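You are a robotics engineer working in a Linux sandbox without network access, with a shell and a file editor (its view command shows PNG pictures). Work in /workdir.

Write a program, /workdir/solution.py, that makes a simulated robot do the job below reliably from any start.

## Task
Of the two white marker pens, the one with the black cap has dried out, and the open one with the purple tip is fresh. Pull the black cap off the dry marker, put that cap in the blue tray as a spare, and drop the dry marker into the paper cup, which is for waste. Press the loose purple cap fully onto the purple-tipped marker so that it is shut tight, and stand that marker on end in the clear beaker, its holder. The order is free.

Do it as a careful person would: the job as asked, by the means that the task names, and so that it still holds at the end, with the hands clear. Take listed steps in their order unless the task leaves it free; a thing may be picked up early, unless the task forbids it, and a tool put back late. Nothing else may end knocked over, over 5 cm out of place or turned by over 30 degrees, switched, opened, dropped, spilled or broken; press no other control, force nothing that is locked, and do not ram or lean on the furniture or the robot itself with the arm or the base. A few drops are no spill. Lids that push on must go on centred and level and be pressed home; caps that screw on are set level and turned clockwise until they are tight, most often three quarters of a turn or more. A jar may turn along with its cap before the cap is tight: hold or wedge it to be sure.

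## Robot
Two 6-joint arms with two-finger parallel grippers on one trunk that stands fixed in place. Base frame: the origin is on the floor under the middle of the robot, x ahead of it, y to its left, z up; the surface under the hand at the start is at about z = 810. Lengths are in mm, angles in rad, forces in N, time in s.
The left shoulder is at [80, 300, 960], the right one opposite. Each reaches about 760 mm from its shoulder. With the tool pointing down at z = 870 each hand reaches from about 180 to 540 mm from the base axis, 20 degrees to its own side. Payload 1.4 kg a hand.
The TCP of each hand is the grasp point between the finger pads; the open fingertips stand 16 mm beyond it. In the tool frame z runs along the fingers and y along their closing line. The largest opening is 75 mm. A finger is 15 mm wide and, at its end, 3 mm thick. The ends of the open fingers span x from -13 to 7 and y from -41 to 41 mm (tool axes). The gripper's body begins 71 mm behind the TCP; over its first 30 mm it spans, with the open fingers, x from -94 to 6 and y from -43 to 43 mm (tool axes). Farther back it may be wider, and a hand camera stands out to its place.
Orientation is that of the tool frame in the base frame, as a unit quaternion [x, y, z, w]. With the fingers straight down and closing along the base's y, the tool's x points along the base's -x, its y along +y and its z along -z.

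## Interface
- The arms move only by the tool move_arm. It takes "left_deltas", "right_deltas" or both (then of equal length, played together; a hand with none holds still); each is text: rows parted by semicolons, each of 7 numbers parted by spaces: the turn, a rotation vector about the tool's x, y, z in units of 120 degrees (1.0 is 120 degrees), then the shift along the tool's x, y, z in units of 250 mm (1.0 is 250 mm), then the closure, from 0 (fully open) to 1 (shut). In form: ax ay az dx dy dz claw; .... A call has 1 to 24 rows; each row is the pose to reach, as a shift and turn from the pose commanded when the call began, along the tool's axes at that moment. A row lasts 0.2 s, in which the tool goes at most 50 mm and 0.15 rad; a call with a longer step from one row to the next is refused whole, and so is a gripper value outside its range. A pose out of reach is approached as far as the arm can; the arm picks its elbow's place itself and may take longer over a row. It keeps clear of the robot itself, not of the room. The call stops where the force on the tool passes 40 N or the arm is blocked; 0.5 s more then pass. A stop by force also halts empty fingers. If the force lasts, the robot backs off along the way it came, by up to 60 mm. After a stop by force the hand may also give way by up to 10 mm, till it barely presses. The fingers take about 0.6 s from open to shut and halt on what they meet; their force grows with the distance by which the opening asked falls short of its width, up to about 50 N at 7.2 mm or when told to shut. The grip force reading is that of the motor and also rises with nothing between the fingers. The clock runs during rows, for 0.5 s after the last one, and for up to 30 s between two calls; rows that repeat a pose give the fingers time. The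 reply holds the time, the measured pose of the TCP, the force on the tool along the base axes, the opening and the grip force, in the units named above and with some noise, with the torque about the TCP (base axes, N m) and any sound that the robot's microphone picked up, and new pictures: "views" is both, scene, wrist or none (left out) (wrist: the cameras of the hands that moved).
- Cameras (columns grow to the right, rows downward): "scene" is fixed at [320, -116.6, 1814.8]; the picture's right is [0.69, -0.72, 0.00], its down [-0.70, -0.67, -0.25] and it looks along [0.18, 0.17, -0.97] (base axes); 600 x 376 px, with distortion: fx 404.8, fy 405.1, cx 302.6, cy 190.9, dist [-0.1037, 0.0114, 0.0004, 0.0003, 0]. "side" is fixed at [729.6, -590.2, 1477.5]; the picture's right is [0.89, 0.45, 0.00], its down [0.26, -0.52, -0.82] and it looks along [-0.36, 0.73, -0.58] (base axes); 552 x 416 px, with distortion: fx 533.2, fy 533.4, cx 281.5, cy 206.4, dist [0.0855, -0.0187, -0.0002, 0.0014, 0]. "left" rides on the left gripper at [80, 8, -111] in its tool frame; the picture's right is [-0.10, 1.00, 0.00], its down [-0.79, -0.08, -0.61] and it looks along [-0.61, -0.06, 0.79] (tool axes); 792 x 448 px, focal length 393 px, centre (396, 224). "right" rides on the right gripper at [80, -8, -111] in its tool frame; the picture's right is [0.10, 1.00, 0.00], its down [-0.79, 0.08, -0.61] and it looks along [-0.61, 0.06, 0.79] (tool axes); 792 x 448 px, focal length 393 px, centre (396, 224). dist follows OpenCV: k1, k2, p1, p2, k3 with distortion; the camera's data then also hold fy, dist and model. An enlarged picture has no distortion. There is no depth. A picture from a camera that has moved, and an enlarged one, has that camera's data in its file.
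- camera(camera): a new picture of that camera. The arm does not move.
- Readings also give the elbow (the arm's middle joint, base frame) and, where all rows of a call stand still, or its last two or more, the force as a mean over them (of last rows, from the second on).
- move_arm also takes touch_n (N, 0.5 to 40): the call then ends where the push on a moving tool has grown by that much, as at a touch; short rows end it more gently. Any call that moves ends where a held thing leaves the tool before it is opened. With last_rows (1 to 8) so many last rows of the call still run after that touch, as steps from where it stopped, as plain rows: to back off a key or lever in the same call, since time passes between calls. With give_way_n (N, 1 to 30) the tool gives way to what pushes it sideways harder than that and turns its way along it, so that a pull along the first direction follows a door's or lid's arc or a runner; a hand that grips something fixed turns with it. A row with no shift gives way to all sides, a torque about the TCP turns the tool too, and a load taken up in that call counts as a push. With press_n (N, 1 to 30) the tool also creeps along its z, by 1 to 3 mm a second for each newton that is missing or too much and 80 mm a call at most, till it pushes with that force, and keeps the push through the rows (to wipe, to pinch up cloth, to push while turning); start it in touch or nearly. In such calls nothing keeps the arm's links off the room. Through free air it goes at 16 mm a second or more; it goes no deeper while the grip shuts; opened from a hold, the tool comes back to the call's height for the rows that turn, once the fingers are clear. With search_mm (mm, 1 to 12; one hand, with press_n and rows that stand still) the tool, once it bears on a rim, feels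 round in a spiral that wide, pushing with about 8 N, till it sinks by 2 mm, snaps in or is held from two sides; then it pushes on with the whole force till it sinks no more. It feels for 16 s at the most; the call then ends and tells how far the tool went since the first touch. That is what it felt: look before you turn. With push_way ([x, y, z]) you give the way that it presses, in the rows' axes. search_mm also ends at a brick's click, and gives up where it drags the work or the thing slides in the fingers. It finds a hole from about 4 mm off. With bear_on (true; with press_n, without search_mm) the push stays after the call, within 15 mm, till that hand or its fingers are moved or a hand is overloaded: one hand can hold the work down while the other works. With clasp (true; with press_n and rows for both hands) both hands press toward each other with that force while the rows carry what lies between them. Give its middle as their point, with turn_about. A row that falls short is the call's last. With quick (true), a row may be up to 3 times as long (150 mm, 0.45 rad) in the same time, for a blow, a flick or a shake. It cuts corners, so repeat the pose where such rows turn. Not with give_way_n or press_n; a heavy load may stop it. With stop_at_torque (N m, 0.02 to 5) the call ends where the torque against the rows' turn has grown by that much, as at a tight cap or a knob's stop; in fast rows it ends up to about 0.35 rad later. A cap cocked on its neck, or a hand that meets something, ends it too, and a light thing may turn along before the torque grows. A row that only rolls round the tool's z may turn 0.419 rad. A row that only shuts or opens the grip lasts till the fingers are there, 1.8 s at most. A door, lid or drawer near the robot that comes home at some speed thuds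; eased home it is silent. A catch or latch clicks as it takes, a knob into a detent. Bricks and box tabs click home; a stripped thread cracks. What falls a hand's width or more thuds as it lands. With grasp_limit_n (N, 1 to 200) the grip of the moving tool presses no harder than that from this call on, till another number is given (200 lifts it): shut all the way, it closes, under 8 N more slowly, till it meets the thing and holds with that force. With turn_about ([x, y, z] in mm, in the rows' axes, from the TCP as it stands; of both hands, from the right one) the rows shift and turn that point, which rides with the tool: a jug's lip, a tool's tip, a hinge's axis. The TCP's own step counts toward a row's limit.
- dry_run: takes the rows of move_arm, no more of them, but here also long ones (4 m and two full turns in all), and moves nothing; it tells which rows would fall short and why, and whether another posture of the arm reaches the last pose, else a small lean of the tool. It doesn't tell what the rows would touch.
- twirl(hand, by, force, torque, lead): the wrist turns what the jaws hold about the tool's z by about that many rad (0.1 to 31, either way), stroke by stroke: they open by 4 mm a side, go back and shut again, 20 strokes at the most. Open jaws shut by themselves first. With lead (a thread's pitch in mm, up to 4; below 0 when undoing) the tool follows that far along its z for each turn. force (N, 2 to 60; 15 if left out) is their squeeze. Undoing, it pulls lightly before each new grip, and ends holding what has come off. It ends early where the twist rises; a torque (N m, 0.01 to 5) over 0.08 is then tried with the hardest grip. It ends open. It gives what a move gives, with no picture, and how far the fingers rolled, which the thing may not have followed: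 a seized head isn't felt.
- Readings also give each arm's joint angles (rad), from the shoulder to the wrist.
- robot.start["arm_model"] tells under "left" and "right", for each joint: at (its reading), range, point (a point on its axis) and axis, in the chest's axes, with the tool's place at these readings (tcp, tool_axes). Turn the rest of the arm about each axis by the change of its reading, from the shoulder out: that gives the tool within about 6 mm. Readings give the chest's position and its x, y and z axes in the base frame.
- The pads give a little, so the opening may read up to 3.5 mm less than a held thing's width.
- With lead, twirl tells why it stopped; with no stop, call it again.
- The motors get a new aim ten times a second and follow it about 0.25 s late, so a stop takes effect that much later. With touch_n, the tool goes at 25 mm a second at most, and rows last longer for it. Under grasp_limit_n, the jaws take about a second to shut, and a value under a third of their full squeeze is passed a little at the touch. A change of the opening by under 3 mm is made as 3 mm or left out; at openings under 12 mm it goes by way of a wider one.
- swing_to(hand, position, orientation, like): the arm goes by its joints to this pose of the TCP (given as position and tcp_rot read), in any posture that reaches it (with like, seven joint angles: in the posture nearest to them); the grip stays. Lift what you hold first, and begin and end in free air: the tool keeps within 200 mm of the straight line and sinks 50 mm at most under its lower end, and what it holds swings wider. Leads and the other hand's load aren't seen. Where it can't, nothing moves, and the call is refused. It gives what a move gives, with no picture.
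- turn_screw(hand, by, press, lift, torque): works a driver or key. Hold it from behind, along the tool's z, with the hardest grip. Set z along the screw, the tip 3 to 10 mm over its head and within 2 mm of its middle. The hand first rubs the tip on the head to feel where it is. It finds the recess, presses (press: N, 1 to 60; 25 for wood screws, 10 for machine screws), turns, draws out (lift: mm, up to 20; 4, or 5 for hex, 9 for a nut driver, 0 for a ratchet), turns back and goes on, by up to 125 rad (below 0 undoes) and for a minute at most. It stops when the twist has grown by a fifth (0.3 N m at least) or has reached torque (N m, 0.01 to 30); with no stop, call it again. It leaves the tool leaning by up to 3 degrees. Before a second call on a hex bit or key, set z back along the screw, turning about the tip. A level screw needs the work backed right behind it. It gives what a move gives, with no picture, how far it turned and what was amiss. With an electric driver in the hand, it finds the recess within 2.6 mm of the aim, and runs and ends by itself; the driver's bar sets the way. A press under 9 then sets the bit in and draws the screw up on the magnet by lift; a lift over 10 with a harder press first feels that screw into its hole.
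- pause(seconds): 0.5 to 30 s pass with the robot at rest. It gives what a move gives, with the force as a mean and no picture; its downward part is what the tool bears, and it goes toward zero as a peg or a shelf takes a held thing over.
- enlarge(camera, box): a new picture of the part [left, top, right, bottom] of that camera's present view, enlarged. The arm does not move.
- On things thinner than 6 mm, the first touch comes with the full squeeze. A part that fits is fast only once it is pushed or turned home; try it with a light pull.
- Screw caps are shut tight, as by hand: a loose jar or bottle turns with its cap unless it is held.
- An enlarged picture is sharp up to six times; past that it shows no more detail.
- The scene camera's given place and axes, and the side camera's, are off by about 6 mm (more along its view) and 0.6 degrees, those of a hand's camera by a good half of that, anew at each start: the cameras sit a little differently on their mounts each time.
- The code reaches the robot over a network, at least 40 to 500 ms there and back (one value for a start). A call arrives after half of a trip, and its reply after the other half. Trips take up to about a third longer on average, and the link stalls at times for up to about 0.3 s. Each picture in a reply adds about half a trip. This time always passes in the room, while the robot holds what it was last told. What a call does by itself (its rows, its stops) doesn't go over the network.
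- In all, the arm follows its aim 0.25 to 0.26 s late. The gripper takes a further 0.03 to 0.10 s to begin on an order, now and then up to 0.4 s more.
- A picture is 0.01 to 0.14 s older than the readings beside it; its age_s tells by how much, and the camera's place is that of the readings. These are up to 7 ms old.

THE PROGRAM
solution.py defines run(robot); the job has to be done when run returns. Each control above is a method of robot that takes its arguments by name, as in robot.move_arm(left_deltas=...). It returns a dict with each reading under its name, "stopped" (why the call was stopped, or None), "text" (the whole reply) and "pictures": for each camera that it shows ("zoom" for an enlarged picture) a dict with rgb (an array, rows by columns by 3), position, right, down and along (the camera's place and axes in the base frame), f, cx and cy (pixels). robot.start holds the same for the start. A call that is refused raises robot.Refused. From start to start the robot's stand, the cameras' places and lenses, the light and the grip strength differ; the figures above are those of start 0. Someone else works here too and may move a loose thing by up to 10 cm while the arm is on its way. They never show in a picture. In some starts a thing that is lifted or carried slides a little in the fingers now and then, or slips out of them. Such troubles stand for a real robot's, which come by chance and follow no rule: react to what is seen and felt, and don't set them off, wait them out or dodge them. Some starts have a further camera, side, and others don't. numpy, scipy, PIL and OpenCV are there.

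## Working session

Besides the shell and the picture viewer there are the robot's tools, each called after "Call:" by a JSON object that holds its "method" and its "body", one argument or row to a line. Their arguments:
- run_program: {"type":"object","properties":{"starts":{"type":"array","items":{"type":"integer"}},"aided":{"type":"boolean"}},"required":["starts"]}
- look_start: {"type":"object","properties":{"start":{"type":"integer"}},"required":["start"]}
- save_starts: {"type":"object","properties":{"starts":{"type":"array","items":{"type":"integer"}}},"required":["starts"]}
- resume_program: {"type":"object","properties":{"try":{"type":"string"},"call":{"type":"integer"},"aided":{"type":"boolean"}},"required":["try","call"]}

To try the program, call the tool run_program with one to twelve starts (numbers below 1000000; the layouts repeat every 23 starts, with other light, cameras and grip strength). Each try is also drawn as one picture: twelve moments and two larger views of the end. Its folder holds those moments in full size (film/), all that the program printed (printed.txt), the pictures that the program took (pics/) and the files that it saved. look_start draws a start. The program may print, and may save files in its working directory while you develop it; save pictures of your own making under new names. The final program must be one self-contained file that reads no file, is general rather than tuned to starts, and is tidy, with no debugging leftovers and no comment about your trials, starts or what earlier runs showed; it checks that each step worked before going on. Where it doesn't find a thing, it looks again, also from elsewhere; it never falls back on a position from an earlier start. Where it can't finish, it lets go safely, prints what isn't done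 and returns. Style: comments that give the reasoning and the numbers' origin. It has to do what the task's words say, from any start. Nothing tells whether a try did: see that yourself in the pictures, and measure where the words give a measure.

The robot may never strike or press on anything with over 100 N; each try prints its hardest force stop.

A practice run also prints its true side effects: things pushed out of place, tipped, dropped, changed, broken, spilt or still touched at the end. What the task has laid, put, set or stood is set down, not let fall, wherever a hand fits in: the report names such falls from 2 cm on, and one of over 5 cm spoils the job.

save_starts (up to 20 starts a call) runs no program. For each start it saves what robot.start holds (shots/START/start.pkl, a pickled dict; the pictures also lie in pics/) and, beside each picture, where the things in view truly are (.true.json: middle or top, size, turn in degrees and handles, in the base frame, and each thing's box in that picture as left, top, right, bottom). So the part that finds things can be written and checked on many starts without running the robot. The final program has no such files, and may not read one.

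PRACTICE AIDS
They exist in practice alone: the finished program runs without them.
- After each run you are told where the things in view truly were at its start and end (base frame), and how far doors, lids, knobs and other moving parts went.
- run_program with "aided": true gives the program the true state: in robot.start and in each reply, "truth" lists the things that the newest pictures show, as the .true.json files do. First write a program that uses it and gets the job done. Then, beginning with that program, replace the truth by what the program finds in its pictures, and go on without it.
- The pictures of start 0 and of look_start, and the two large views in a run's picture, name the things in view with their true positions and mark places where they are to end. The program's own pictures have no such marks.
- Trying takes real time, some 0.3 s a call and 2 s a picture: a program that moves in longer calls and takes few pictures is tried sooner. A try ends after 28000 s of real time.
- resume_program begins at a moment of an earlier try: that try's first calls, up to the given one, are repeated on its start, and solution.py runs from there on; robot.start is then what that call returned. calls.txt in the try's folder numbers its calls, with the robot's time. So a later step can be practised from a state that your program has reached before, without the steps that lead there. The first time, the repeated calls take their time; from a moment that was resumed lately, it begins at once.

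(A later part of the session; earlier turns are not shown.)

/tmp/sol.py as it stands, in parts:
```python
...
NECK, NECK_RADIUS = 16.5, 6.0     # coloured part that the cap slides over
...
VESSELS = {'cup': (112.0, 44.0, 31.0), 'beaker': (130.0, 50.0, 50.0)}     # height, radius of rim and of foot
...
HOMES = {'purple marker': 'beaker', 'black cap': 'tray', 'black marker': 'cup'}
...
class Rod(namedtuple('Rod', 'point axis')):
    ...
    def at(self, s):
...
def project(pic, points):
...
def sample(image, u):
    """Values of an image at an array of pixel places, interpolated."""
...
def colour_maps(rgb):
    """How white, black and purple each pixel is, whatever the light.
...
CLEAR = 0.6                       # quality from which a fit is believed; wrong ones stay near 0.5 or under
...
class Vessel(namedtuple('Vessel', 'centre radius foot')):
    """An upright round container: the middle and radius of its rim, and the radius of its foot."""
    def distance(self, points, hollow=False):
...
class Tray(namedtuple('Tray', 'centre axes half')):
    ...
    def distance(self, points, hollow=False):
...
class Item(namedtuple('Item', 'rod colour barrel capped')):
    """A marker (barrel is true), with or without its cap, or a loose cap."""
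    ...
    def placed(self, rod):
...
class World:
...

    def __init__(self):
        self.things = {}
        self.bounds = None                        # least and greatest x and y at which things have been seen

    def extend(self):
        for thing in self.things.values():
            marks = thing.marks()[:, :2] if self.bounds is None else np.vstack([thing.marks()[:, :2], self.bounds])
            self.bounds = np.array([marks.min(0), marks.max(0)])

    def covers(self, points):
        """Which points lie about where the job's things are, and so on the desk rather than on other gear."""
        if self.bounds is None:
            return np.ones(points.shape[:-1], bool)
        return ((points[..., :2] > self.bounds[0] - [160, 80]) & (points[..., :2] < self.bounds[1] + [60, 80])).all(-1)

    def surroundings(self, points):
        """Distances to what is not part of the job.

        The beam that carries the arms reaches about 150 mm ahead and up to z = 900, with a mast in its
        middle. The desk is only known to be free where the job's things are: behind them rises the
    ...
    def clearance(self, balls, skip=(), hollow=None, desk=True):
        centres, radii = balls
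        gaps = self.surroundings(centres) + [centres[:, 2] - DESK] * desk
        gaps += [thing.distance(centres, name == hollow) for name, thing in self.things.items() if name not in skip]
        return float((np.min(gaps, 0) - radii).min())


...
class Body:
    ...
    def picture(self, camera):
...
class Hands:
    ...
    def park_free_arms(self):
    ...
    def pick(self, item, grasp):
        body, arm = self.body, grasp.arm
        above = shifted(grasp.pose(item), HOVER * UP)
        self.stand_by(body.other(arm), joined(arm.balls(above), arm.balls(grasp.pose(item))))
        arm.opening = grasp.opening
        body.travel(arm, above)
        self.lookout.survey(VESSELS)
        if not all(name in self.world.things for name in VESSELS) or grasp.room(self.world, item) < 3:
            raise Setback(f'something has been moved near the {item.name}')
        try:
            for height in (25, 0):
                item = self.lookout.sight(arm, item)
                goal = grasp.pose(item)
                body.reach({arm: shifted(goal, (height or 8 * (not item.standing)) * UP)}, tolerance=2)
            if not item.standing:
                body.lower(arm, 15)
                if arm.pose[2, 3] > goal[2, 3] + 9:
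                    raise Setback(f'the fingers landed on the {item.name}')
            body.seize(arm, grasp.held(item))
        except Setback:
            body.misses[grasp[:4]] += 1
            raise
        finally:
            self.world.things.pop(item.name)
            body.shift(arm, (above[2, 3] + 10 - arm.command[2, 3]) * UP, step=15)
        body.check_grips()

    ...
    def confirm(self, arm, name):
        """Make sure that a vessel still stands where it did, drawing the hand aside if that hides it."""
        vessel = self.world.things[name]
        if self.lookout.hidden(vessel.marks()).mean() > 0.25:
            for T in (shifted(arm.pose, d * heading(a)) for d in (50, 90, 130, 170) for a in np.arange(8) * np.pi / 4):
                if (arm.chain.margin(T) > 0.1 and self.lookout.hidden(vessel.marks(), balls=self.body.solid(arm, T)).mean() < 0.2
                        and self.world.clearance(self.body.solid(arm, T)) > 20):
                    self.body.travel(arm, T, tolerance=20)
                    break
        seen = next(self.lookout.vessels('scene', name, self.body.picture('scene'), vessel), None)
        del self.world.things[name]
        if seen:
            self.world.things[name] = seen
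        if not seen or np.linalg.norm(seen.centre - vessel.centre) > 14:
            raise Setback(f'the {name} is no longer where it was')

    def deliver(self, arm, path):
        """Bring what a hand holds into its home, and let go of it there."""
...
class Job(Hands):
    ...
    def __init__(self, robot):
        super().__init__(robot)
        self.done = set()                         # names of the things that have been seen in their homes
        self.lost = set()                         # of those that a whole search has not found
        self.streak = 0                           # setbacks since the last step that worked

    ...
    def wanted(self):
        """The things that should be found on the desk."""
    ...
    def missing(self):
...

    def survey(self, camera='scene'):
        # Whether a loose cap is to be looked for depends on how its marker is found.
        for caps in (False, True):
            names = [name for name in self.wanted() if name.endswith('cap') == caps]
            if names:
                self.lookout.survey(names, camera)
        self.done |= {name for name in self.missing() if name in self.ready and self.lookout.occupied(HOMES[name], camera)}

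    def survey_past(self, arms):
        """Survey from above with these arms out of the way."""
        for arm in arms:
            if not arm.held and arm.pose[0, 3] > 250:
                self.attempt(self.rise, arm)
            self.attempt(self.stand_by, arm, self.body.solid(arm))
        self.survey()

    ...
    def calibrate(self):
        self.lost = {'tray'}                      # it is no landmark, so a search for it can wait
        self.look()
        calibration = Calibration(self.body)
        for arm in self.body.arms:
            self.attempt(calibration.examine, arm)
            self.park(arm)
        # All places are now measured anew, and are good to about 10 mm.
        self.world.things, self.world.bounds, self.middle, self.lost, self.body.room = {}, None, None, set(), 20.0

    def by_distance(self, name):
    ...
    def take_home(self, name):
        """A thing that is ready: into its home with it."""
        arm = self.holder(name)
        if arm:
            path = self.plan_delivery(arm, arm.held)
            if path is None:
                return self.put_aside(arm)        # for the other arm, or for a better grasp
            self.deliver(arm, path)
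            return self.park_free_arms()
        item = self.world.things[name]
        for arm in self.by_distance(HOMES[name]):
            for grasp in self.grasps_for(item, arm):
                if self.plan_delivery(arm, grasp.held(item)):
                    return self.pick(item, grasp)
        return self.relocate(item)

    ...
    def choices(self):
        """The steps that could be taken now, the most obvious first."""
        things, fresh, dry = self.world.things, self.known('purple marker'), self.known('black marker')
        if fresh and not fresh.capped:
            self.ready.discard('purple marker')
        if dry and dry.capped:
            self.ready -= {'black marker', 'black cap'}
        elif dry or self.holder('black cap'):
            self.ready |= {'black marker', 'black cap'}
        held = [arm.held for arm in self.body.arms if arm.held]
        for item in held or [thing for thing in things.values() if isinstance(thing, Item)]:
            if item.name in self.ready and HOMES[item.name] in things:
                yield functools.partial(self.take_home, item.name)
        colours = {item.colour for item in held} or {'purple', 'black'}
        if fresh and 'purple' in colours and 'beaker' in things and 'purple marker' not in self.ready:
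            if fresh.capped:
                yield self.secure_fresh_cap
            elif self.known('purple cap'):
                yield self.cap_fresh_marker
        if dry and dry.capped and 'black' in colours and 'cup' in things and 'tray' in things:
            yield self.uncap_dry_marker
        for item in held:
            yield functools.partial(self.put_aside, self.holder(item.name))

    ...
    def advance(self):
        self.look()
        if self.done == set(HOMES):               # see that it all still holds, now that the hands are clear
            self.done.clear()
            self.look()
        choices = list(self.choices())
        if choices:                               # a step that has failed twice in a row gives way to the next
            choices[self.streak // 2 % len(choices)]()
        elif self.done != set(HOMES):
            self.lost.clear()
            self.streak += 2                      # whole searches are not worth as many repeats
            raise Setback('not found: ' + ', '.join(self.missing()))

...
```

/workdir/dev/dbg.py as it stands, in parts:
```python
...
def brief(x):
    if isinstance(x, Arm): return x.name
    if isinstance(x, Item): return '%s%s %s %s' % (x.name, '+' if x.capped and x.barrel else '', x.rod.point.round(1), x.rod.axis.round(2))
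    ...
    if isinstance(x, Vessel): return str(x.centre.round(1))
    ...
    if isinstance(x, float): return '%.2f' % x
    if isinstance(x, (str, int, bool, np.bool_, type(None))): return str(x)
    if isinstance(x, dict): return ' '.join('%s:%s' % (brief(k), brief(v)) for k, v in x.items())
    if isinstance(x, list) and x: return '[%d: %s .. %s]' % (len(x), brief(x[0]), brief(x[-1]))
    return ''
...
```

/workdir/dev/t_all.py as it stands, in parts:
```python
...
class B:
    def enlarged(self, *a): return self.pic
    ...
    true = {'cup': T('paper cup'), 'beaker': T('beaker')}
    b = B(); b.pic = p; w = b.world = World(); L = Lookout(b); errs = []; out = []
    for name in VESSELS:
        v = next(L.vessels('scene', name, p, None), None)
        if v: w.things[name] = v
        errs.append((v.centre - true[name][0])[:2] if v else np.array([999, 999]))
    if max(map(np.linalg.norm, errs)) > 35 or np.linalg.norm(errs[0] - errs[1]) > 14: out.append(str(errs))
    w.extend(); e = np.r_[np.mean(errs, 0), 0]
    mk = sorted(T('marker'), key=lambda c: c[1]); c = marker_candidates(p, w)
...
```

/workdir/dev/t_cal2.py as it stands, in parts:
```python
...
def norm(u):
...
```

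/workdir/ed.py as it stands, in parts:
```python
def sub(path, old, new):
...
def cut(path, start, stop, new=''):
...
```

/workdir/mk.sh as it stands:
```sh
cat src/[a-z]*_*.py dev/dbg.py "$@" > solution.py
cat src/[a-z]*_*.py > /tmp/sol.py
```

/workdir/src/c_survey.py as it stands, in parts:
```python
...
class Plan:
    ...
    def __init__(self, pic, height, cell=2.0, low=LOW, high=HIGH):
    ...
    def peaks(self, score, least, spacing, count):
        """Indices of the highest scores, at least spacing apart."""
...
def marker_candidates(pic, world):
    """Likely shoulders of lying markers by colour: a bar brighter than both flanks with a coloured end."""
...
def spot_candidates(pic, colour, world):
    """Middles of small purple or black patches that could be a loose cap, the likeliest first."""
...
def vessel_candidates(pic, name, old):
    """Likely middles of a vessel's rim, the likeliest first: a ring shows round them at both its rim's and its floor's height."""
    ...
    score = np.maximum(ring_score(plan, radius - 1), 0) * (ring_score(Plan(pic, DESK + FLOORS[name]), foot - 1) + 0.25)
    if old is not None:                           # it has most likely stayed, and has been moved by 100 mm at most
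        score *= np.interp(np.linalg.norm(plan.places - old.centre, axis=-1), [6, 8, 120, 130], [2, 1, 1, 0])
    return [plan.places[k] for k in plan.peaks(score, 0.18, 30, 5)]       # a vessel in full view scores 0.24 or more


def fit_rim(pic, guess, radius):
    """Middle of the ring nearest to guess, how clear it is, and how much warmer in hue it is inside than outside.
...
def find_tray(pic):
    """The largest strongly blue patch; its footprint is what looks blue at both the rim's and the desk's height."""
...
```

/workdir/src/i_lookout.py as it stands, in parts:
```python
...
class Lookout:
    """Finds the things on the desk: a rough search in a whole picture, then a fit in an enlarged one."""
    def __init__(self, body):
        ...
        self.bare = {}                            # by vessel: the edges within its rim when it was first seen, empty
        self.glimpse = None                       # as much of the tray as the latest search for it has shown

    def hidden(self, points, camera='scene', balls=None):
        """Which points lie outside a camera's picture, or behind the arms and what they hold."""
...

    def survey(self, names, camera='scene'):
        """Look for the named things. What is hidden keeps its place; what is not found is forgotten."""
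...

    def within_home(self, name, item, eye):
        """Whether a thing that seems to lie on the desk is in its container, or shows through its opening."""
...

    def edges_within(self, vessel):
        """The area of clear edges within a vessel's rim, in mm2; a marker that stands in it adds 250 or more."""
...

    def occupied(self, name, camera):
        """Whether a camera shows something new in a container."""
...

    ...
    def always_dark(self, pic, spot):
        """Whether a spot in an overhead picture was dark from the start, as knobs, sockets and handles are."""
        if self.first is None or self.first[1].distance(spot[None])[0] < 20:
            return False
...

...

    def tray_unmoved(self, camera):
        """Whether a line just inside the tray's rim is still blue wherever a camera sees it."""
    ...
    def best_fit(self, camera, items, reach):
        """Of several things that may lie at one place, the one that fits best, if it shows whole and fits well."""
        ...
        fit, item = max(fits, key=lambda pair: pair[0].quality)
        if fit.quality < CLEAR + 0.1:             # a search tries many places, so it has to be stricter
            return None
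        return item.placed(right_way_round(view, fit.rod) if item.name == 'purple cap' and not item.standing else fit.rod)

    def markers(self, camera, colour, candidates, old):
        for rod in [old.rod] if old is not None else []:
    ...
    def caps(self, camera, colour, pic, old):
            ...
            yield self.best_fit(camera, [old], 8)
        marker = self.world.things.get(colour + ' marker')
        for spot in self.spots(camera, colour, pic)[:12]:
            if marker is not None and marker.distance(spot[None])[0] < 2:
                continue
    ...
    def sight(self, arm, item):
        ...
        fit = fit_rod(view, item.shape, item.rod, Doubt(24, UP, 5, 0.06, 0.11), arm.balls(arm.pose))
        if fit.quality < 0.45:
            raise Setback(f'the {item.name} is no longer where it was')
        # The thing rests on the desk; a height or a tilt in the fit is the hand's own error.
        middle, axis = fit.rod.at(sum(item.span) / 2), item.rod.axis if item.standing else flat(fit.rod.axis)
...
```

View /workdir/v/m.png

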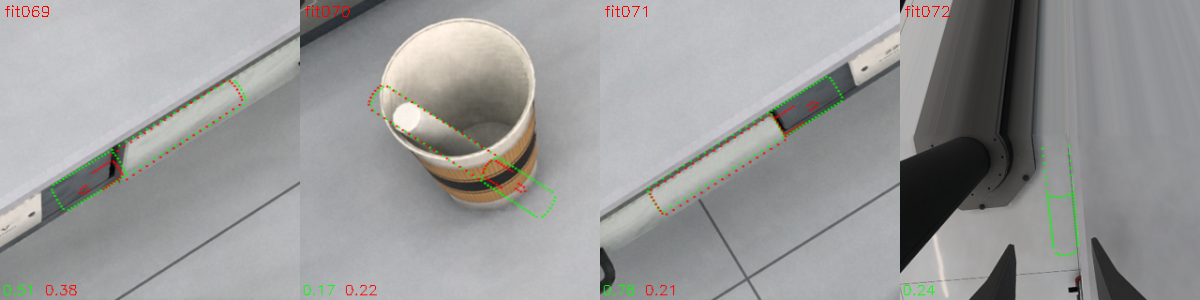

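```bash
cd /workdir && python - <<'EOF'
from ed import *
cut('d', "    def __init__(self):\n        self.things = {}", "    def covers(self, points):", '''    def __init__(self):
        self.things = {}
        self.containers = {}                      # where last seen: they stay obstacles even while they are not found
        self.bounds = None                        # least and greatest x and y at which things have been seen

    def clear(self):
        self.things, self.containers, self.bounds = {}, {}, None

    def enter(self, name, thing):
        """Note where a thing has been found, or with None that it has not."""
        self.things.pop(name, None)
        if thing:
            self.things[name] = thing
            if not isinstance(thing, Item):
                self.containers[name] = thing
            marks = thing.marks()[:, :2] if self.bounds is None else np.vstack([thing.marks()[:, :2], self.bounds])
            self.bounds = np.array([marks.min(0), marks.max(0)])

''')
sub('d', "        gaps += [thing.distance(centres, name == hollow) for name, thing in self.things.items() if name not in skip]\n",
 "        gaps += [thing.distance(centres, name == hollow) for name, thing in (self.containers | self.things).items() if name not in skip]\n")

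cut('i', "    def survey(self, names, camera='scene'):", "    def within_home(", '''    def survey(self, names, camera, pic):
        """Look for the named things in a camera's picture. What is hidden keeps its place; what is not found is forgotten."""
        markers = functools.cache(lambda: marker_candidates(pic, self.world))
        for name in names:
            old = self.world.things.get(name)
            colour, _, kind = name.rpartition(' ')
            if old and (camera != 'scene' or self.hidden(old.marks()).mean() > (0.35 if kind in VESSELS else 0.1)):
                continue
            if kind == 'tray':
                self.glimpse = find_tray(pic)
                found = [self.glimpse] if self.glimpse and self.glimpse.whole else []
            elif kind == 'marker':
                found = self.markers(camera, colour, pic, old, markers)
            elif kind == 'cap':
                found = self.caps(camera, colour, pic, old)
            else:
                found = self.vessels(camera, name, pic)
            thing = next(filter(None, found), None)
            self.world.enter(name, None if thing and self.within_home(name, thing, pic['position']) else thing)
            if thing and camera == 'scene':
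                if name in VESSELS and name not in self.bare:
                    self.bare[name] = self.edges_within(thing)
                if name == 'black marker' and self.first is None:
                    self.first = pic, thing

''')
sub('i', """        self.glimpse = None                       # as much of the tray as the latest search for it has shown
""", """        self.glimpse = None                       # as much of the tray as the latest search for it has shown
        self.mirages = []                         # places at which a look from close by has found nothing
""")
cut('i', "    def occupied(self, name, camera):", "    def tray_unmoved(self, camera):", '''    def occupied(self, name, camera, pic):
        """Whether a camera shows something new in a container."""
        home = self.world.things.get(name)
        if home is None:
            return False
        if name == 'tray':
            return any(map(home.contains, self.spots(camera, 'black', pic)))
        return camera == 'scene' and not self.hidden(home.marks()).any() and self.edges_within(home) > self.bare.get(name, 0) + 130

    def spots(self, camera, colour, pic):
        """The patches in a picture that could be a loose cap, without those on the robot or on the furniture."""
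        return [spot for spot in spot_candidates(pic, colour, self.world)
                if not self.hidden(spot[None], camera)[0] and not self.fixture(camera, colour, pic, spot)]

    def fixture(self, camera, colour, pic, spot):
        """Whether a black spot in an overhead picture was dark from the start, as knobs, sockets and handles are."""
        if (camera, colour) != ('scene', 'black') or self.first is None or self.first[1].distance(spot[None])[0] < 30:
            return False
        then, now = (sample(colour_maps(p['rgb'])['white'], project(pic, spot[None]))[0] for p in (self.first[0], pic))
        return then - now < 0.3

    def vessels(self, camera, name, pic):
        _, radius, foot = VESSELS[name]
        old, cup = self.world.containers.get(name), name != 'cup' and self.world.things.get('cup')
        for guess in vessel_candidates(pic, name, old):
            if (cup and cup.distance(guess[None])[0] < radius - 12
                    or self.hidden(Vessel(guess, radius, foot).marks(), camera).mean() > 0.5):
                continue
            centre, clarity, warmth = fit_rim(self.body.enlarged(camera, guess, 170), guess, radius)
            stayed = old and np.linalg.norm(centre - old.centre) < 8
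            # Where it could be either vessel: the paper cup is cream inside, while the desk shows through the beaker.
            if clarity > (0.25 if stayed else 0.35) and (stayed or cup or (warmth > 0.06) == (name == 'cup')):
                yield Vessel(centre, radius, foot)

''')
sub('c', """    if old is not None:                           # it has most likely stayed, and has been moved by 100 mm at most
""", """    if old:                                       # it has most likely stayed, and has been moved by 100 mm at most
""")
sub('c', "    return [plan.places[k] for k in plan.peaks(score, 0.18, 30, 5)]       # a vessel in full view scores 0.24 or more\n",
 """    # An empty vessel in full view scores 0.24 or more; one that is partly hidden may still be at its old place.
    return [plan.places[k] for k in plan.peaks(score, 0.18, 30, 5)] + ([old.centre] if old else [])
""")
sub('i', """        if fit.quality < CLEAR + 0.1:             # a search tries many places, so it has to be stricter
            return None
""", """        if fit.quality < CLEAR + 0.1:             # a search tries many places, so it has to be stricter
            return None
        if sum(np.linalg.norm(place - item.placed(fit.rod).centre) < 12 for place in self.mirages) > 1:
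            return None
""")
cut('i', "    def markers(self, camera, colour, candidates, old):", "        marker = self.world.things.get(colour + ' marker')", '''    def markers(self, camera, colour, pic, old, candidates):
        def fit(rod):
            return self.best_fit(camera, [Item(rod, colour, True, capped) for capped in (True, False)], 12)

        if old:
            yield fit(old.rod)
        yield from (fit(rod) for rod in candidates()[colour] if not self.fixture(camera, colour, pic, rod.at(NECK / 2)))

    def caps(self, camera, colour, pic, old):
        if old:
            yield self.best_fit(camera, [old], 8)
''')
sub('i', "            if marker is not None and marker.distance", "            if marker and marker.distance")
sub('i', """        if fit.quality < 0.45:
            raise""", """        if fit.quality < 0.45:
            self.mirages.append(item.centre)
            raise""")

sub('j', "        self.lookout.survey(VESSELS)\n", "        self.lookout.survey(VESSELS, 'scene', body.picture('scene'))\n")
sub('j', """        seen = next(self.lookout.vessels('scene', name, self.body.picture('scene'), vessel), None)
        del self.world.things[name]
        if seen:
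            self.world.things[name] = seen
""", """        seen = next(self.lookout.vessels('scene', name, self.body.picture('scene')), None)
        self.world.enter(name, seen)
""")
sub('j', """        self.done = set()                         # names of the things that have been seen in their homes
""", """        self.delivered = set()                    # names of the things that have been let go of in their homes
        self.done = set()                         # of those that have been seen there
""")
sub('j', """        self.lost = set()                         # of those that a whole search has not found
""", """        self.lost = set()                         # of the things that a whole search has not found
""")
cut('j', "    def survey(self, camera='scene'):", "    def survey_past(self, arms):", '''    def survey(self, camera='scene'):
        """The containers bound the search for the markers, and how these are found tells which loose caps there are."""
        pic = self.body.picture(camera)

        def at_home(names):
            return {name for name in names if self.lookout.occupied(HOMES[name], camera, pic)}

        self.lookout.survey([*VESSELS, 'tray'], camera, pic)
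        self.done |= at_home(self.delivered - self.done)
        for kind in ('marker', 'cap'):
            self.lookout.survey([name for name in self.wanted() if name.endswith(kind)], camera, pic)
        self.done |= at_home(self.missing() & self.ready - self.delivered)       # it may have slipped out just there

''')
sub('j', """        self.world.things, self.world.bounds, self.middle, self.lost, self.body.room = {}, None, None, set(), 20.0
""", """        self.world.clear()
        self.middle, self.lost, self.body.room = None, set(), 20.0
""")
sub('j', """            self.deliver(arm, path)
            return self.park_free_arms()
        item = self.world.things[name]
""", """            self.deliver(arm, path)
            self.delivered.add(name)
            return self.park_free_arms()
        self.delivered.discard(name)
        item = self.world.things[name]
""")
sub('j', """        if dry and dry.capped:
            self.ready -=""", """        if dry and dry.capped and 'black cap' not in self.done:
            self.ready -=""")
sub('j', """        if dry and dry.capped and 'black' in colours and 'cup' in things and 'tray' in things:""",
 """        if dry and 'black' in colours and 'cup' in things and 'tray' in things and 'black marker' not in self.ready:""")
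sub('j', """            self.lost.clear()
""", """            self.lost.clear()
            self.lookout.mirages.clear()
""")
EOF
grep -n "extend()\|always_dark" src/*.py; sed -i "s/L.vessels('scene', name, p, None)/L.vessels('scene', name, p)/; s/if v: w.things\[name\] = v/w.enter(name, v)/; s/w.extend(); //; s/L = Lookout(b);/L = Lookout(b); L.hidden = lambda pts, c: ~in_picture(p, pts);/" dev/t_all.py; sh mk.sh; python --version; python dev/t_all.py 1000 1020; cp -r src src_v6
```

```text
Python 3.13.15
1008 ['cap rank 0 d 11']
20 checked
```

```bash
cd /workdir && python - <<'EOF'
from ed import *
sub('j', """        self.middle, self.lost, self.body.room = None, set(), 20.0
""", """        self.lookout, self.middle, self.lost, self.body.room = Lookout(self.body), None, set(), 20.0
""")
sub('i', "self.first[1].distance(spot[None])[0] < 30", "self.first[1].distance(spot[None])[0] < 20")
sub('dev/dbg.py', "    if isinstance(x, dict): return", "    if isinstance(x, dict) and 'rgb' in x: return ''\n    if isinstance(x, dict): return")
EOF
sh mk.sh
```

```text
(no output)
```

Call:
{"method": "run_program", "body": {
  "starts": [117,76,85,66,93,39,100,33]
}}

```text
start 117: the program ran to its end; ended at 416 s after 242 calls; force stops 0; side effects: none; picture: runs/040_start117/film.png
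truly, at the start (base frame, mm): marker middle [420.0, 161.0, 819.0], turned 0.0 degrees; paper cup middle [570.0, 110.0, 866.0], turned 0.0 degrees; marker middle [450.0, -89.0, 819.0], turned 0.0 degrees; beaker middle [510.0, -170.0, 875.0], turned 0.0 degrees; experiment module middle [540.0, -390.0, 860.0], turned 0.0 degrees; first desk right drawer middle [492.0, -230.0, 691.0], slid to 0.0 (shut 0.0, open 320.0); marker cap middle [420.0, 108.0, 819.0], turned 0.0 degrees; parts tray middle [500.0, 430.0, 845.0], turned 90.0 degrees; marker cap middle [410.0, 70.0, 831.0], turned 0.0 degrees; first desk left drawer middle [492.0, 370.0, 691.0], slid to 0.0 (shut 0.0, open 320.0); first power console direct voltage knob middle [701.0, -280.0, 930.0], turned to 0.0 degrees (shut 0.0, open 240.0); first power console direct current switch middle [705.0, -180.0, 910.0], turned to -7.0 degrees (shut -7.0, open 7.0); first power console voltage knob middle [701.0, 330.0, 925.0], turned to -0.0 degrees (shut 0.0, open 228.0)
truly, at the end (base frame, mm): marker middle [579.0, 126.0, 872.0], turned -7.0 degrees; paper cup middle [570.0, 110.0, 866.0], turned 0.0 degrees; marker middle [519.0, -171.0, 873.0], turned -53.0 degrees; beaker middle [510.0, -170.0, 875.0], turned 0.0 degrees; parts tray middle [500.0, 430.0, 845.0], turned 90.0 degrees; marker cap middle [501.0, 430.0, 823.0], turned 179.0 degrees; experiment module middle [540.0, -390.0, 860.0], turned 0.0 degrees; first desk left drawer middle [492.0, 370.0, 691.0], slid to 0.0 (shut 0.0, open 320.0)
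truly, parts that move: first desk right drawer slides from 0 (shut) to 320 (open) mm: 0 at the start, 0 to 0 on the way, 0 at the end; first desk left drawer slides from 0 (shut) to 320 (open) mm: 0 at the start, 0 to 0 on the way, 0 at the end; first power console direct voltage knob turns from 0 (shut) to 240 (open) degrees: 0 at the start, 0 to 0 on the way, 0 at the end; first power console direct current switch turns from -7 (shut) to 7 (open) degrees: -7 at the start, -7 to -7 on the way, -7 at the end; first power console voltage knob turns from 0 (shut) to 228 (open) degrees: -0 at the start, -0 to -0 on the way, -0 at the end; first voltmeter input switch turns from -7 (shut) to 7 (open) degrees: -7 at the start, -7 to -7 on the way, -7 at the end; first power console start button slides from 0 (shut) to 3 (open) mm: -0 at the start, -0 to -0 on the way, -0 at the end; first reverse contactor plunger slides from 0 (shut) to 5 (open) mm: -0 at the start, -0 to -0 on the way, -0 at the end
[242] The purple marker is in the beaker.
[242] The black cap is in the tray.
[242] The black marker is in the cup.

start 76: the program ran to its end; ended at 477 s after 247 calls; force stops 0; side effects: none; picture: runs/040_start76/film.png
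truly, at the start (base frame, mm): marker middle [420.0, 111.0, 819.0], turned 0.0 degrees; paper cup middle [570.0, 60.0, 866.0], turned 0.0 degrees; marker middle [450.0, -139.0, 819.0], turned 0.0 degrees; beaker middle [510.0, -220.0, 875.0], turned 0.0 degrees; parts tray middle [500.0, 380.0, 845.0], turned 90.0 degrees; first desk right drawer middle [492.0, -280.0, 691.0], slid to 0.0 (shut 0.0, open 320.0); first desk left drawer middle [492.0, 320.0, 691.0], slid to 0.0 (shut 0.0, open 320.0); experiment module middle [540.0, -440.0, 860.0], turned 0.0 degrees; marker cap middle [420.0, 58.0, 819.0], turned 0.0 degrees; marker cap middle [410.0, 20.0, 831.0], turned 0.0 degrees; first power console direct voltage knob middle [701.0, -330.0, 930.0], turned to 0.0 degrees (shut 0.0, open 240.0); first power console voltage knob middle [701.0, 280.0, 925.0], turned to -0.0 degrees (shut 0.0, open 228.0); first power console direct current switch middle [705.0, -230.0, 910.0], turned to -7.0 degrees (shut -7.0, open 7.0); first power console start button middle [705.0, 472.0, 890.0], slid to -0.0 (shut 0.0, open 3.0)
truly, at the end (base frame, mm): marker middle [619.0, 146.0, 867.0], turned -39.0 degrees; paper cup middle [621.0, 143.0, 866.0], turned -1.0 degrees; marker middle [515.0, -211.0, 873.0], turned -1.0 degrees; beaker middle [510.0, -220.0, 875.0], turned 0.0 degrees; marker cap middle [471.0, 379.0, 823.0], turned 90.0 degrees; parts tray middle [500.0, 380.0, 845.0], turned 90.0 degrees; experiment module middle [540.0, -440.0, 860.0], turned 0.0 degrees; fuse holder middle [409.0, -397.0, 680.0], turned -90.0 degrees
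truly, parts that move: first desk right drawer slides from 0 (shut) to 320 (open) mm: 0 at the start, 0 to 0 on the way, 0 at the end; first desk left drawer slides from 0 (shut) to 320 (open) mm: 0 at the start, 0 to 0 on the way, 0 at the end; first power console direct voltage knob turns from 0 (shut) to 240 (open) degrees: 0 at the start, 0 to 0 on the way, 0 at the end; first power console voltage knob turns from 0 (shut) to 228 (open) degrees: -0 at the start, -0 to -0 on the way, -0 at the end; first power console direct current switch turns from -7 (shut) to 7 (open) degrees: -7 at the start, -7 to -7 on the way, -7 at the end; first power console start button slides from 0 (shut) to 3 (open) mm: -0 at the start, -0 to -0 on the way, -0 at the end; first reverse contactor plunger slides from 0 (shut) to 5 (open) mm: -0 at the start, -0 to -0 on the way, -0 at the end; first contactor module stop button slides from 0 (shut) to 3 (open) mm: -0 at the start, -0 to -0 on the way, -0 at the end
[247] The purple marker is in the beaker.
[247] The black cap is in the tray.
[247] The black marker is in the cup.

start 85: the program ran to its end; ended at 433 s after 239 calls; force stops 0; side effects: none; picture: runs/040_start85/film.png
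truly, at the start (base frame, mm): marker middle [370.0, 161.0, 819.0], turned 0.0 degrees; paper cup middle [520.0, 110.0, 866.0], turned 0.0 degrees; marker middle [400.0, -89.0, 819.0], turned 0.0 degrees; beaker middle [460.0, -170.0, 875.0], turned 0.0 degrees; parts tray middle [450.0, 430.0, 845.0], turned 90.0 degrees; marker cap middle [370.0, 108.0, 819.0], turned 0.0 degrees; experiment module middle [490.0, -390.0, 860.0], turned 0.0 degrees; first desk left drawer middle [442.0, 370.0, 691.0], slid to 0.0 (shut 0.0, open 320.0); marker cap middle [360.0, 70.0, 831.0], turned 0.0 degrees; first desk right drawer middle [442.0, -230.0, 691.0], slid to 0.0 (shut 0.0, open 320.0); first power console voltage knob middle [651.0, 330.0, 925.0], turned to -0.0 degrees (shut 0.0, open 228.0); first power console start button middle [655.0, 522.0, 890.0], slid to -0.0 (shut 0.0, open 3.0); first power console direct voltage knob middle [651.0, -280.0, 930.0], turned to 0.0 degrees (shut 0.0, open 240.0); first power console direct current switch middle [655.0, -180.0, 910.0], turned to -7.0 degrees (shut -7.0, open 7.0); first power console stop button middle [655.0, 580.0, 890.0], slid to -0.0 (shut 0.0, open 3.0); first power console emergency stop button middle [630.0, 645.0, 890.0], slid to 0.0 (shut 0.0, open 8.0)
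truly, at the end (base frame, mm): marker middle [522.0, 123.0, 871.0], turned -2.0 degrees; paper cup middle [520.0, 108.0, 866.0], turned 1.0 degrees; marker middle [458.0, -168.0, 873.0], turned -51.0 degrees; beaker middle [460.0, -170.0, 875.0], turned 0.0 degrees; marker cap middle [441.0, 424.0, 823.0], turned 2.0 degrees; parts tray middle [450.0, 430.0, 845.0], turned 90.0 degrees; experiment module middle [490.0, -390.0, 860.0], turned 0.0 degrees; first desk left drawer middle [442.0, 370.0, 691.0], slid to 0.0 (shut 0.0, open 320.0); marker cap middle [458.0, -168.0, 926.0], turned -41.0 degrees
truly, parts that move: first desk left drawer slides from 0 (shut) to 320 (open) mm: 0 at the start, 0 to 0 on the way, 0 at the end; first desk right drawer slides from 0 (shut) to 320 (open) mm: 0 at the start, 0 to 0 on the way, 0 at the end; first power console voltage knob turns from 0 (shut) to 228 (open) degrees: -0 at the start, -0 to -0 on the way, -0 at the end; first power console start button slides from 0 (shut) to 3 (open) mm: -0 at the start, -0 to -0 on the way, -0 at the end; first power console direct voltage knob turns from 0 (shut) to 240 (open) degrees: 0 at the start, 0 to 0 on the way, 0 at the end; first power console direct current switch turns from -7 (shut) to 7 (open) degrees: -7 at the start, -7 to -7 on the way, -7 at the end; first power console stop button slides from 0 (shut) to 3 (open) mm: -0 at the start, -0 to -0 on the way, -0 at the end; first power console emergency stop button slides from 0 (shut) to 8 (open) mm: 0 at the start, 0 to 0 on the way, 0 at the end
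[239] The purple marker is in the beaker.
[239] The black cap is in the tray.
[239] The black marker is in the cup.

start 66: the program ran to its end; ended at 420 s after 249 calls; force stops 0; side effects: none; picture: runs/040_start66/film.png
truly, at the start (base frame, mm): marker middle [420.0, 161.0, 819.0], turned 0.0 degrees; paper cup middle [570.0, 110.0, 866.0], turned 0.0 degrees; marker middle [450.0, -89.0, 819.0], turned 0.0 degrees; beaker middle [510.0, -170.0, 875.0], turned 0.0 degrees; experiment module middle [540.0, -390.0, 860.0], turned 0.0 degrees; first desk right drawer middle [492.0, -230.0, 691.0], slid to 0.0 (shut 0.0, open 320.0); marker cap middle [420.0, 108.0, 819.0], turned 0.0 degrees; parts tray middle [500.0, 430.0, 845.0], turned 90.0 degrees; marker cap middle [410.0, 70.0, 831.0], turned 0.0 degrees; first desk left drawer middle [492.0, 370.0, 691.0], slid to 0.0 (shut 0.0, open 320.0); first power console direct voltage knob middle [701.0, -280.0, 930.0], turned to 0.0 degrees (shut 0.0, open 240.0); first power console direct current switch middle [705.0, -180.0, 910.0], turned to -7.0 degrees (shut -7.0, open 7.0); first power console voltage knob middle [701.0, 330.0, 925.0], turned to -0.0 degrees (shut 0.0, open 228.0)
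truly, at the end (base frame, mm): marker middle [579.0, 122.0, 872.0], turned -25.0 degrees; paper cup middle [569.0, 109.0, 866.0], turned 0.0 degrees; marker middle [518.0, -169.0, 873.0], turned -14.0 degrees; beaker middle [510.0, -170.0, 875.0], turned 0.0 degrees; marker cap middle [491.0, 430.0, 823.0], turned 0.0 degrees; parts tray middle [500.0, 430.0, 845.0], turned 90.0 degrees; experiment module middle [540.0, -390.0, 860.0], turned 0.0 degrees; fuse holder middle [409.0, -347.0, 680.0], turned -90.0 degrees; first desk left drawer middle [492.0, 370.0, 691.0], slid to 0.0 (shut 0.0, open 320.0)
truly, parts that move: first desk right drawer slides from 0 (shut) to 320 (open) mm: 0 at the start, 0 to 0 on the way, 0 at the end; first desk left drawer slides from 0 (shut) to 320 (open) mm: 0 at the start, 0 to 0 on the way, 0 at the end; first power console direct voltage knob turns from 0 (shut) to 240 (open) degrees: 0 at the start, 0 to 0 on the way, 0 at the end; first power console direct current switch turns from -7 (shut) to 7 (open) degrees: -7 at the start, -7 to -7 on the way, -7 at the end; first power console voltage knob turns from 0 (shut) to 228 (open) degrees: -0 at the start, -0 to -0 on the way, -0 at the end; first voltmeter input switch turns from -7 (shut) to 7 (open) degrees: -7 at the start, -7 to -7 on the way, -7 at the end; first power console start button slides from 0 (shut) to 3 (open) mm: -0 at the start, -0 to -0 on the way, -0 at the end; first reverse contactor plunger slides from 0 (shut) to 5 (open) mm: -0 at the start, -0 to -0 on the way, -0 at the end
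[249] The purple marker is in the beaker.
[249] The black cap is in the tray.
[249] The black marker is in the cup.

start 93: the program ran to its end; ended at 469 s after 278 calls; force stops 0; side effects: none; picture: runs/040_start93/film.png
truly, at the start (base frame, mm): marker middle [420.0, 111.0, 819.0], turned 0.0 degrees; paper cup middle [570.0, 60.0, 866.0], turned 0.0 degrees; marker middle [450.0, -139.0, 819.0], turned 0.0 degrees; beaker middle [510.0, -220.0, 875.0], turned 0.0 degrees; parts tray middle [500.0, 380.0, 845.0], turned 90.0 degrees; first desk right drawer middle [492.0, -280.0, 691.0], slid to 0.0 (shut 0.0, open 320.0); first desk left drawer middle [492.0, 320.0, 691.0], slid to 0.0 (shut 0.0, open 320.0); experiment module middle [540.0, -440.0, 860.0], turned 0.0 degrees; marker cap middle [420.0, 58.0, 819.0], turned 0.0 degrees; marker cap middle [410.0, 20.0, 831.0], turned 0.0 degrees; first power console direct voltage knob middle [701.0, -330.0, 930.0], turned to 0.0 degrees (shut 0.0, open 240.0); first power console voltage knob middle [701.0, 280.0, 925.0], turned to -0.0 degrees (shut 0.0, open 228.0); first power console direct current switch middle [705.0, -230.0, 910.0], turned to -7.0 degrees (shut -7.0, open 7.0); first power console start button middle [705.0, 472.0, 890.0], slid to -0.0 (shut 0.0, open 3.0)
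truly, at the end (base frame, mm): marker middle [575.0, 76.0, 872.0], turned -70.0 degrees; paper cup middle [570.0, 59.0, 866.0], turned 0.0 degrees; marker middle [553.0, -174.0, 873.0], turned -53.0 degrees; beaker middle [547.0, -174.0, 875.0], turned 1.0 degrees; marker cap middle [481.0, 384.0, 823.0], turned 89.0 degrees; parts tray middle [500.0, 380.0, 845.0], turned 90.0 degrees; fuse holder middle [409.0, -397.0, 680.0], turned -90.0 degrees; experiment module middle [540.0, -440.0, 860.0], turned 0.0 degrees
truly, parts that move: first desk right drawer slides from 0 (shut) to 320 (open) mm: 0 at the start, 0 to 0 on the way, 0 at the end; first desk left drawer slides from 0 (shut) to 320 (open) mm: 0 at the start, 0 to 0 on the way, 0 at the end; first power console direct voltage knob turns from 0 (shut) to 240 (open) degrees: 0 at the start, 0 to 0 on the way, 0 at the end; first power console voltage knob turns from 0 (shut) to 228 (open) degrees: -0 at the start, -0 to -0 on the way, -0 at the end; first power console direct current switch turns from -7 (shut) to 7 (open) degrees: -7 at the start, -7 to -7 on the way, -7 at the end; first power console start button slides from 0 (shut) to 3 (open) mm: -0 at the start, -0 to -0 on the way, -0 at the end; first reverse contactor plunger slides from 0 (shut) to 5 (open) mm: -0 at the start, -0 to -0 on the way, -0 at the end; first contactor module stop button slides from 0 (shut) to 3 (open) mm: -0 at the start, -0 to -0 on the way, -0 at the end
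[189] Setback: the black marker slipped out of the fingers
[278] The purple marker is in the beaker.
[278] The black cap is in the tray.
[278] The black marker is in the cup.

start 39: the program ran to its end; ended at 468 s after 254 calls; force stops 0; side effects: none; picture: runs/040_start39/film.png
truly, at the start (base frame, mm): marker middle [370.0, 161.0, 819.0], turned 0.0 degrees; paper cup middle [520.0, 110.0, 866.0], turned 0.0 degrees; marker middle [400.0, -89.0, 819.0], turned 0.0 degrees; beaker middle [460.0, -170.0, 875.0], turned 0.0 degrees; parts tray middle [450.0, 430.0, 845.0], turned 90.0 degrees; experiment module middle [490.0, -390.0, 860.0], turned 0.0 degrees; marker cap middle [370.0, 108.0, 819.0], turned 0.0 degrees; first desk left drawer middle [442.0, 370.0, 691.0], slid to 0.0 (shut 0.0, open 320.0); marker cap middle [360.0, 70.0, 831.0], turned 0.0 degrees; first desk right drawer middle [442.0, -230.0, 691.0], slid to 0.0 (shut 0.0, open 320.0); first power console voltage knob middle [651.0, 330.0, 925.0], turned to -0.0 degrees (shut 0.0, open 228.0); first power console start button middle [655.0, 522.0, 890.0], slid to -0.0 (shut 0.0, open 3.0); first power console direct voltage knob middle [651.0, -280.0, 930.0], turned to 0.0 degrees (shut 0.0, open 240.0); first power console direct current switch middle [655.0, -180.0, 910.0], turned to -7.0 degrees (shut -7.0, open 7.0); first power console stop button middle [655.0, 580.0, 890.0], slid to -0.0 (shut 0.0, open 3.0); first power console emergency stop button middle [630.0, 645.0, 890.0], slid to 0.0 (shut 0.0, open 8.0)
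truly, at the end (base frame, mm): marker middle [516.0, 126.0, 872.0], turned -19.0 degrees; paper cup middle [520.0, 109.0, 866.0], turned 0.0 degrees; marker middle [459.0, -170.0, 873.0], turned -58.0 degrees; beaker middle [460.0, -170.0, 875.0], turned 0.0 degrees; parts tray middle [450.0, 430.0, 845.0], turned 90.0 degrees; marker cap middle [459.0, 426.0, 823.0], turned -179.0 degrees; experiment module middle [490.0, -390.0, 860.0], turned 0.0 degrees; first desk left drawer middle [442.0, 370.0, 691.0], slid to 0.0 (shut 0.0, open 320.0); marker cap middle [459.0, -170.0, 926.0], turned -41.0 degrees
truly, parts that move: first desk left drawer slides from 0 (shut) to 320 (open) mm: 0 at the start, 0 to 0 on the way, 0 at the end; first desk right drawer slides from 0 (shut) to 320 (open) mm: 0 at the start, 0 to 0 on the way, 0 at the end; first power console voltage knob turns from 0 (shut) to 228 (open) degrees: -0 at the start, -0 to -0 on the way, -0 at the end; first power console start button slides from 0 (shut) to 3 (open) mm: -0 at the start, -0 to -0 on the way, -0 at the end; first power console direct voltage knob turns from 0 (shut) to 240 (open) degrees: 0 at the start, 0 to 0 on the way, 0 at the end; first power console direct current switch turns from -7 (shut) to 7 (open) degrees: -7 at the start, -7 to -7 on the way, -7 at the end; first power console stop button slides from 0 (shut) to 3 (open) mm: -0 at the start, -0 to -0 on the way, -0 at the end; first power console emergency stop button slides from 0 (shut) to 8 (open) mm: 0 at the start, 0 to 0 on the way, 0 at the end
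[254] The purple marker is in the beaker.
[254] The black cap is in the tray.
[254] The black marker is in the cup.

start 100: the program ran to its end; ended at 460 s after 212 calls; force stops 0; side effects: cup tipped; cup was pushed out of place; picture: runs/040_start100/film.png
truly, at the start (base frame, mm): marker middle [420.0, 161.0, 819.0], turned 0.0 degrees; paper cup middle [570.0, 110.0, 866.0], turned 0.0 degrees; marker middle [450.0, -89.0, 819.0], turned 0.0 degrees; beaker middle [510.0, -170.0, 875.0], turned 0.0 degrees; experiment module middle [540.0, -390.0, 860.0], turned 0.0 degrees; first desk right drawer middle [492.0, -230.0, 691.0], slid to 0.0 (shut 0.0, open 320.0); marker cap middle [420.0, 108.0, 819.0], turned 0.0 degrees; parts tray middle [500.0, 430.0, 845.0], turned 90.0 degrees; marker cap middle [410.0, 70.0, 831.0], turned 0.0 degrees; first desk left drawer middle [492.0, 370.0, 691.0], slid to 0.0 (shut 0.0, open 320.0); first power console direct voltage knob middle [701.0, -280.0, 930.0], turned to 0.0 degrees (shut 0.0, open 240.0); first power console direct current switch middle [705.0, -180.0, 910.0], turned to -7.0 degrees (shut -7.0, open 7.0); first power console voltage knob middle [701.0, 330.0, 925.0], turned to -0.0 degrees (shut 0.0, open 228.0)
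truly, at the end (base frame, mm): marker middle [420.0, 161.0, 819.0], turned 0.0 degrees; paper cup middle [664.0, -51.0, 847.0], turned 168.0 degrees; marker middle [450.0, -89.0, 819.0], turned 0.0 degrees; beaker middle [510.0, -170.0, 875.0], turned 0.0 degrees; parts tray middle [500.0, 430.0, 845.0], turned 90.0 degrees; experiment module middle [540.0, -390.0, 860.0], turned 0.0 degrees; first desk left drawer middle [492.0, 370.0, 691.0], slid to 0.0 (shut 0.0, open 320.0)
truly, parts that move: first desk right drawer slides from 0 (shut) to 320 (open) mm: 0 at the start, 0 to 0 on the way, 0 at the end; first desk left drawer slides from 0 (shut) to 320 (open) mm: 0 at the start, 0 to 0 on the way, 0 at the end; first power console direct voltage knob turns from 0 (shut) to 240 (open) degrees: 0 at the start, 0 to 0 on the way, 0 at the end; first power console direct current switch turns from -7 (shut) to 7 (open) degrees: -7 at the start, -7 to -7 on the way, -7 at the end; first power console voltage knob turns from 0 (shut) to 228 (open) degrees: -0 at the start, -0 to -0 on the way, -0 at the end; first voltmeter input switch turns from -7 (shut) to 7 (open) degrees: -7 at the start, -7 to -7 on the way, -7 at the end; first reverse contactor plunger slides from 0 (shut) to 5 (open) mm: -0 at the start, -0 to -0 on the way, -0 at the end; first contactor module stop button slides from 0 (shut) to 3 (open) mm: -0 at the start, -0 to -0 on the way, -0 at the end
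[81] Setback: something has been moved near the purple marker
[125] Setback: something has been moved near the purple marker
[154] Setback: something has been moved near the purple cap
[162] Setback: something has been moved near the purple cap
[170] Setback: something has been moved near the purple cap
[178] Setback: something has been moved near the purple cap
[186] Setback: something has been moved near the purple cap
[194] Setback: something has been moved near the purple cap
[202] Setback: something has been moved near the purple cap
[210] Setback: something has been moved near the purple cap
[212] NOT DONE: the purple marker is not seen in the beaker.
[212] NOT DONE: the black cap is not seen in the tray.
[212] NOT DONE: the black marker is not seen in the cup.

start 33: the program ran to its end; ended at 468 s after 255 calls; force stops 0; side effects: none; picture: runs/040_start33/film.png
truly, at the start (base frame, mm): marker middle [420.0, 111.0, 819.0], turned 0.0 degrees; paper cup middle [570.0, 60.0, 866.0], turned 0.0 degrees; marker middle [450.0, -139.0, 819.0], turned 0.0 degrees; beaker middle [510.0, -220.0, 875.0], turned 0.0 degrees; parts tray middle [500.0, 380.0, 845.0], turned 90.0 degrees; first desk right drawer middle [492.0, -280.0, 691.0], slid to 0.0 (shut 0.0, open 320.0); first desk left drawer middle [492.0, 320.0, 691.0], slid to 0.0 (shut 0.0, open 320.0); experiment module middle [540.0, -440.0, 860.0], turned 0.0 degrees; marker cap middle [420.0, 58.0, 819.0], turned 0.0 degrees; marker cap middle [410.0, 20.0, 831.0], turned 0.0 degrees; first power console voltage knob middle [701.0, 280.0, 925.0], turned to -0.0 degrees (shut 0.0, open 228.0); first power console direct voltage knob middle [701.0, -330.0, 930.0],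 turned to 0.0 degrees (shut 0.0, open 240.0); first power console direct current switch middle [705.0, -230.0, 910.0], turned to -7.0 degrees (shut -7.0, open 7.0); first power console start button middle [705.0, 472.0, 890.0], slid to -0.0 (shut 0.0, open 3.0)
truly, at the end (base frame, mm): marker middle [566.0, 76.0, 872.0], turned -13.0 degrees; paper cup middle [570.0, 59.0, 866.0], turned 0.0 degrees; marker middle [507.0, -223.0, 873.0], turned 49.0 degrees; beaker middle [510.0, -220.0, 875.0], turned 0.0 degrees; parts tray middle [500.0, 380.0, 845.0], turned 90.0 degrees; marker cap middle [503.0, 370.0, 823.0], turned 180.0 degrees; fuse holder middle [409.0, -397.0, 680.0], turned -90.0 degrees; experiment module middle [540.0, -440.0, 860.0], turned 0.0 degrees; marker cap middle [507.0, -223.0, 926.0], turned 6.0 degrees
truly, parts that move: first desk right drawer slides from 0 (shut) to 320 (open) mm: 0 at the start, 0 to 0 on the way, 0 at the end; first desk left drawer slides from 0 (shut) to 320 (open) mm: 0 at the start, 0 to 0 on the way, 0 at the end; first power console voltage knob turns from 0 (shut) to 228 (open) degrees: -0 at the start, -0 to -0 on the way, -0 at the end; first power console direct voltage knob turns from 0 (shut) to 240 (open) degrees: 0 at the start, 0 to 0 on the way, 0 at the end; first power console direct current switch turns from -7 (shut) to 7 (open) degrees: -7 at the start, -7 to -7 on the way, -7 at the end; first power console start button slides from 0 (shut) to 3 (open) mm: -0 at the start, -0 to -0 on the way, -0 at the end; first reverse contactor plunger slides from 0 (shut) to 5 (open) mm: -0 at the start, -0 to -0 on the way, -0 at the end; first contactor module stop button slides from 0 (shut) to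 3 (open) mm: -0 at the start, -0 to -0 on the way, -0 at the end
[255] The purple marker is in the beaker.
[255] The black cap is in the tray.
[255] The black marker is in the cup.
```

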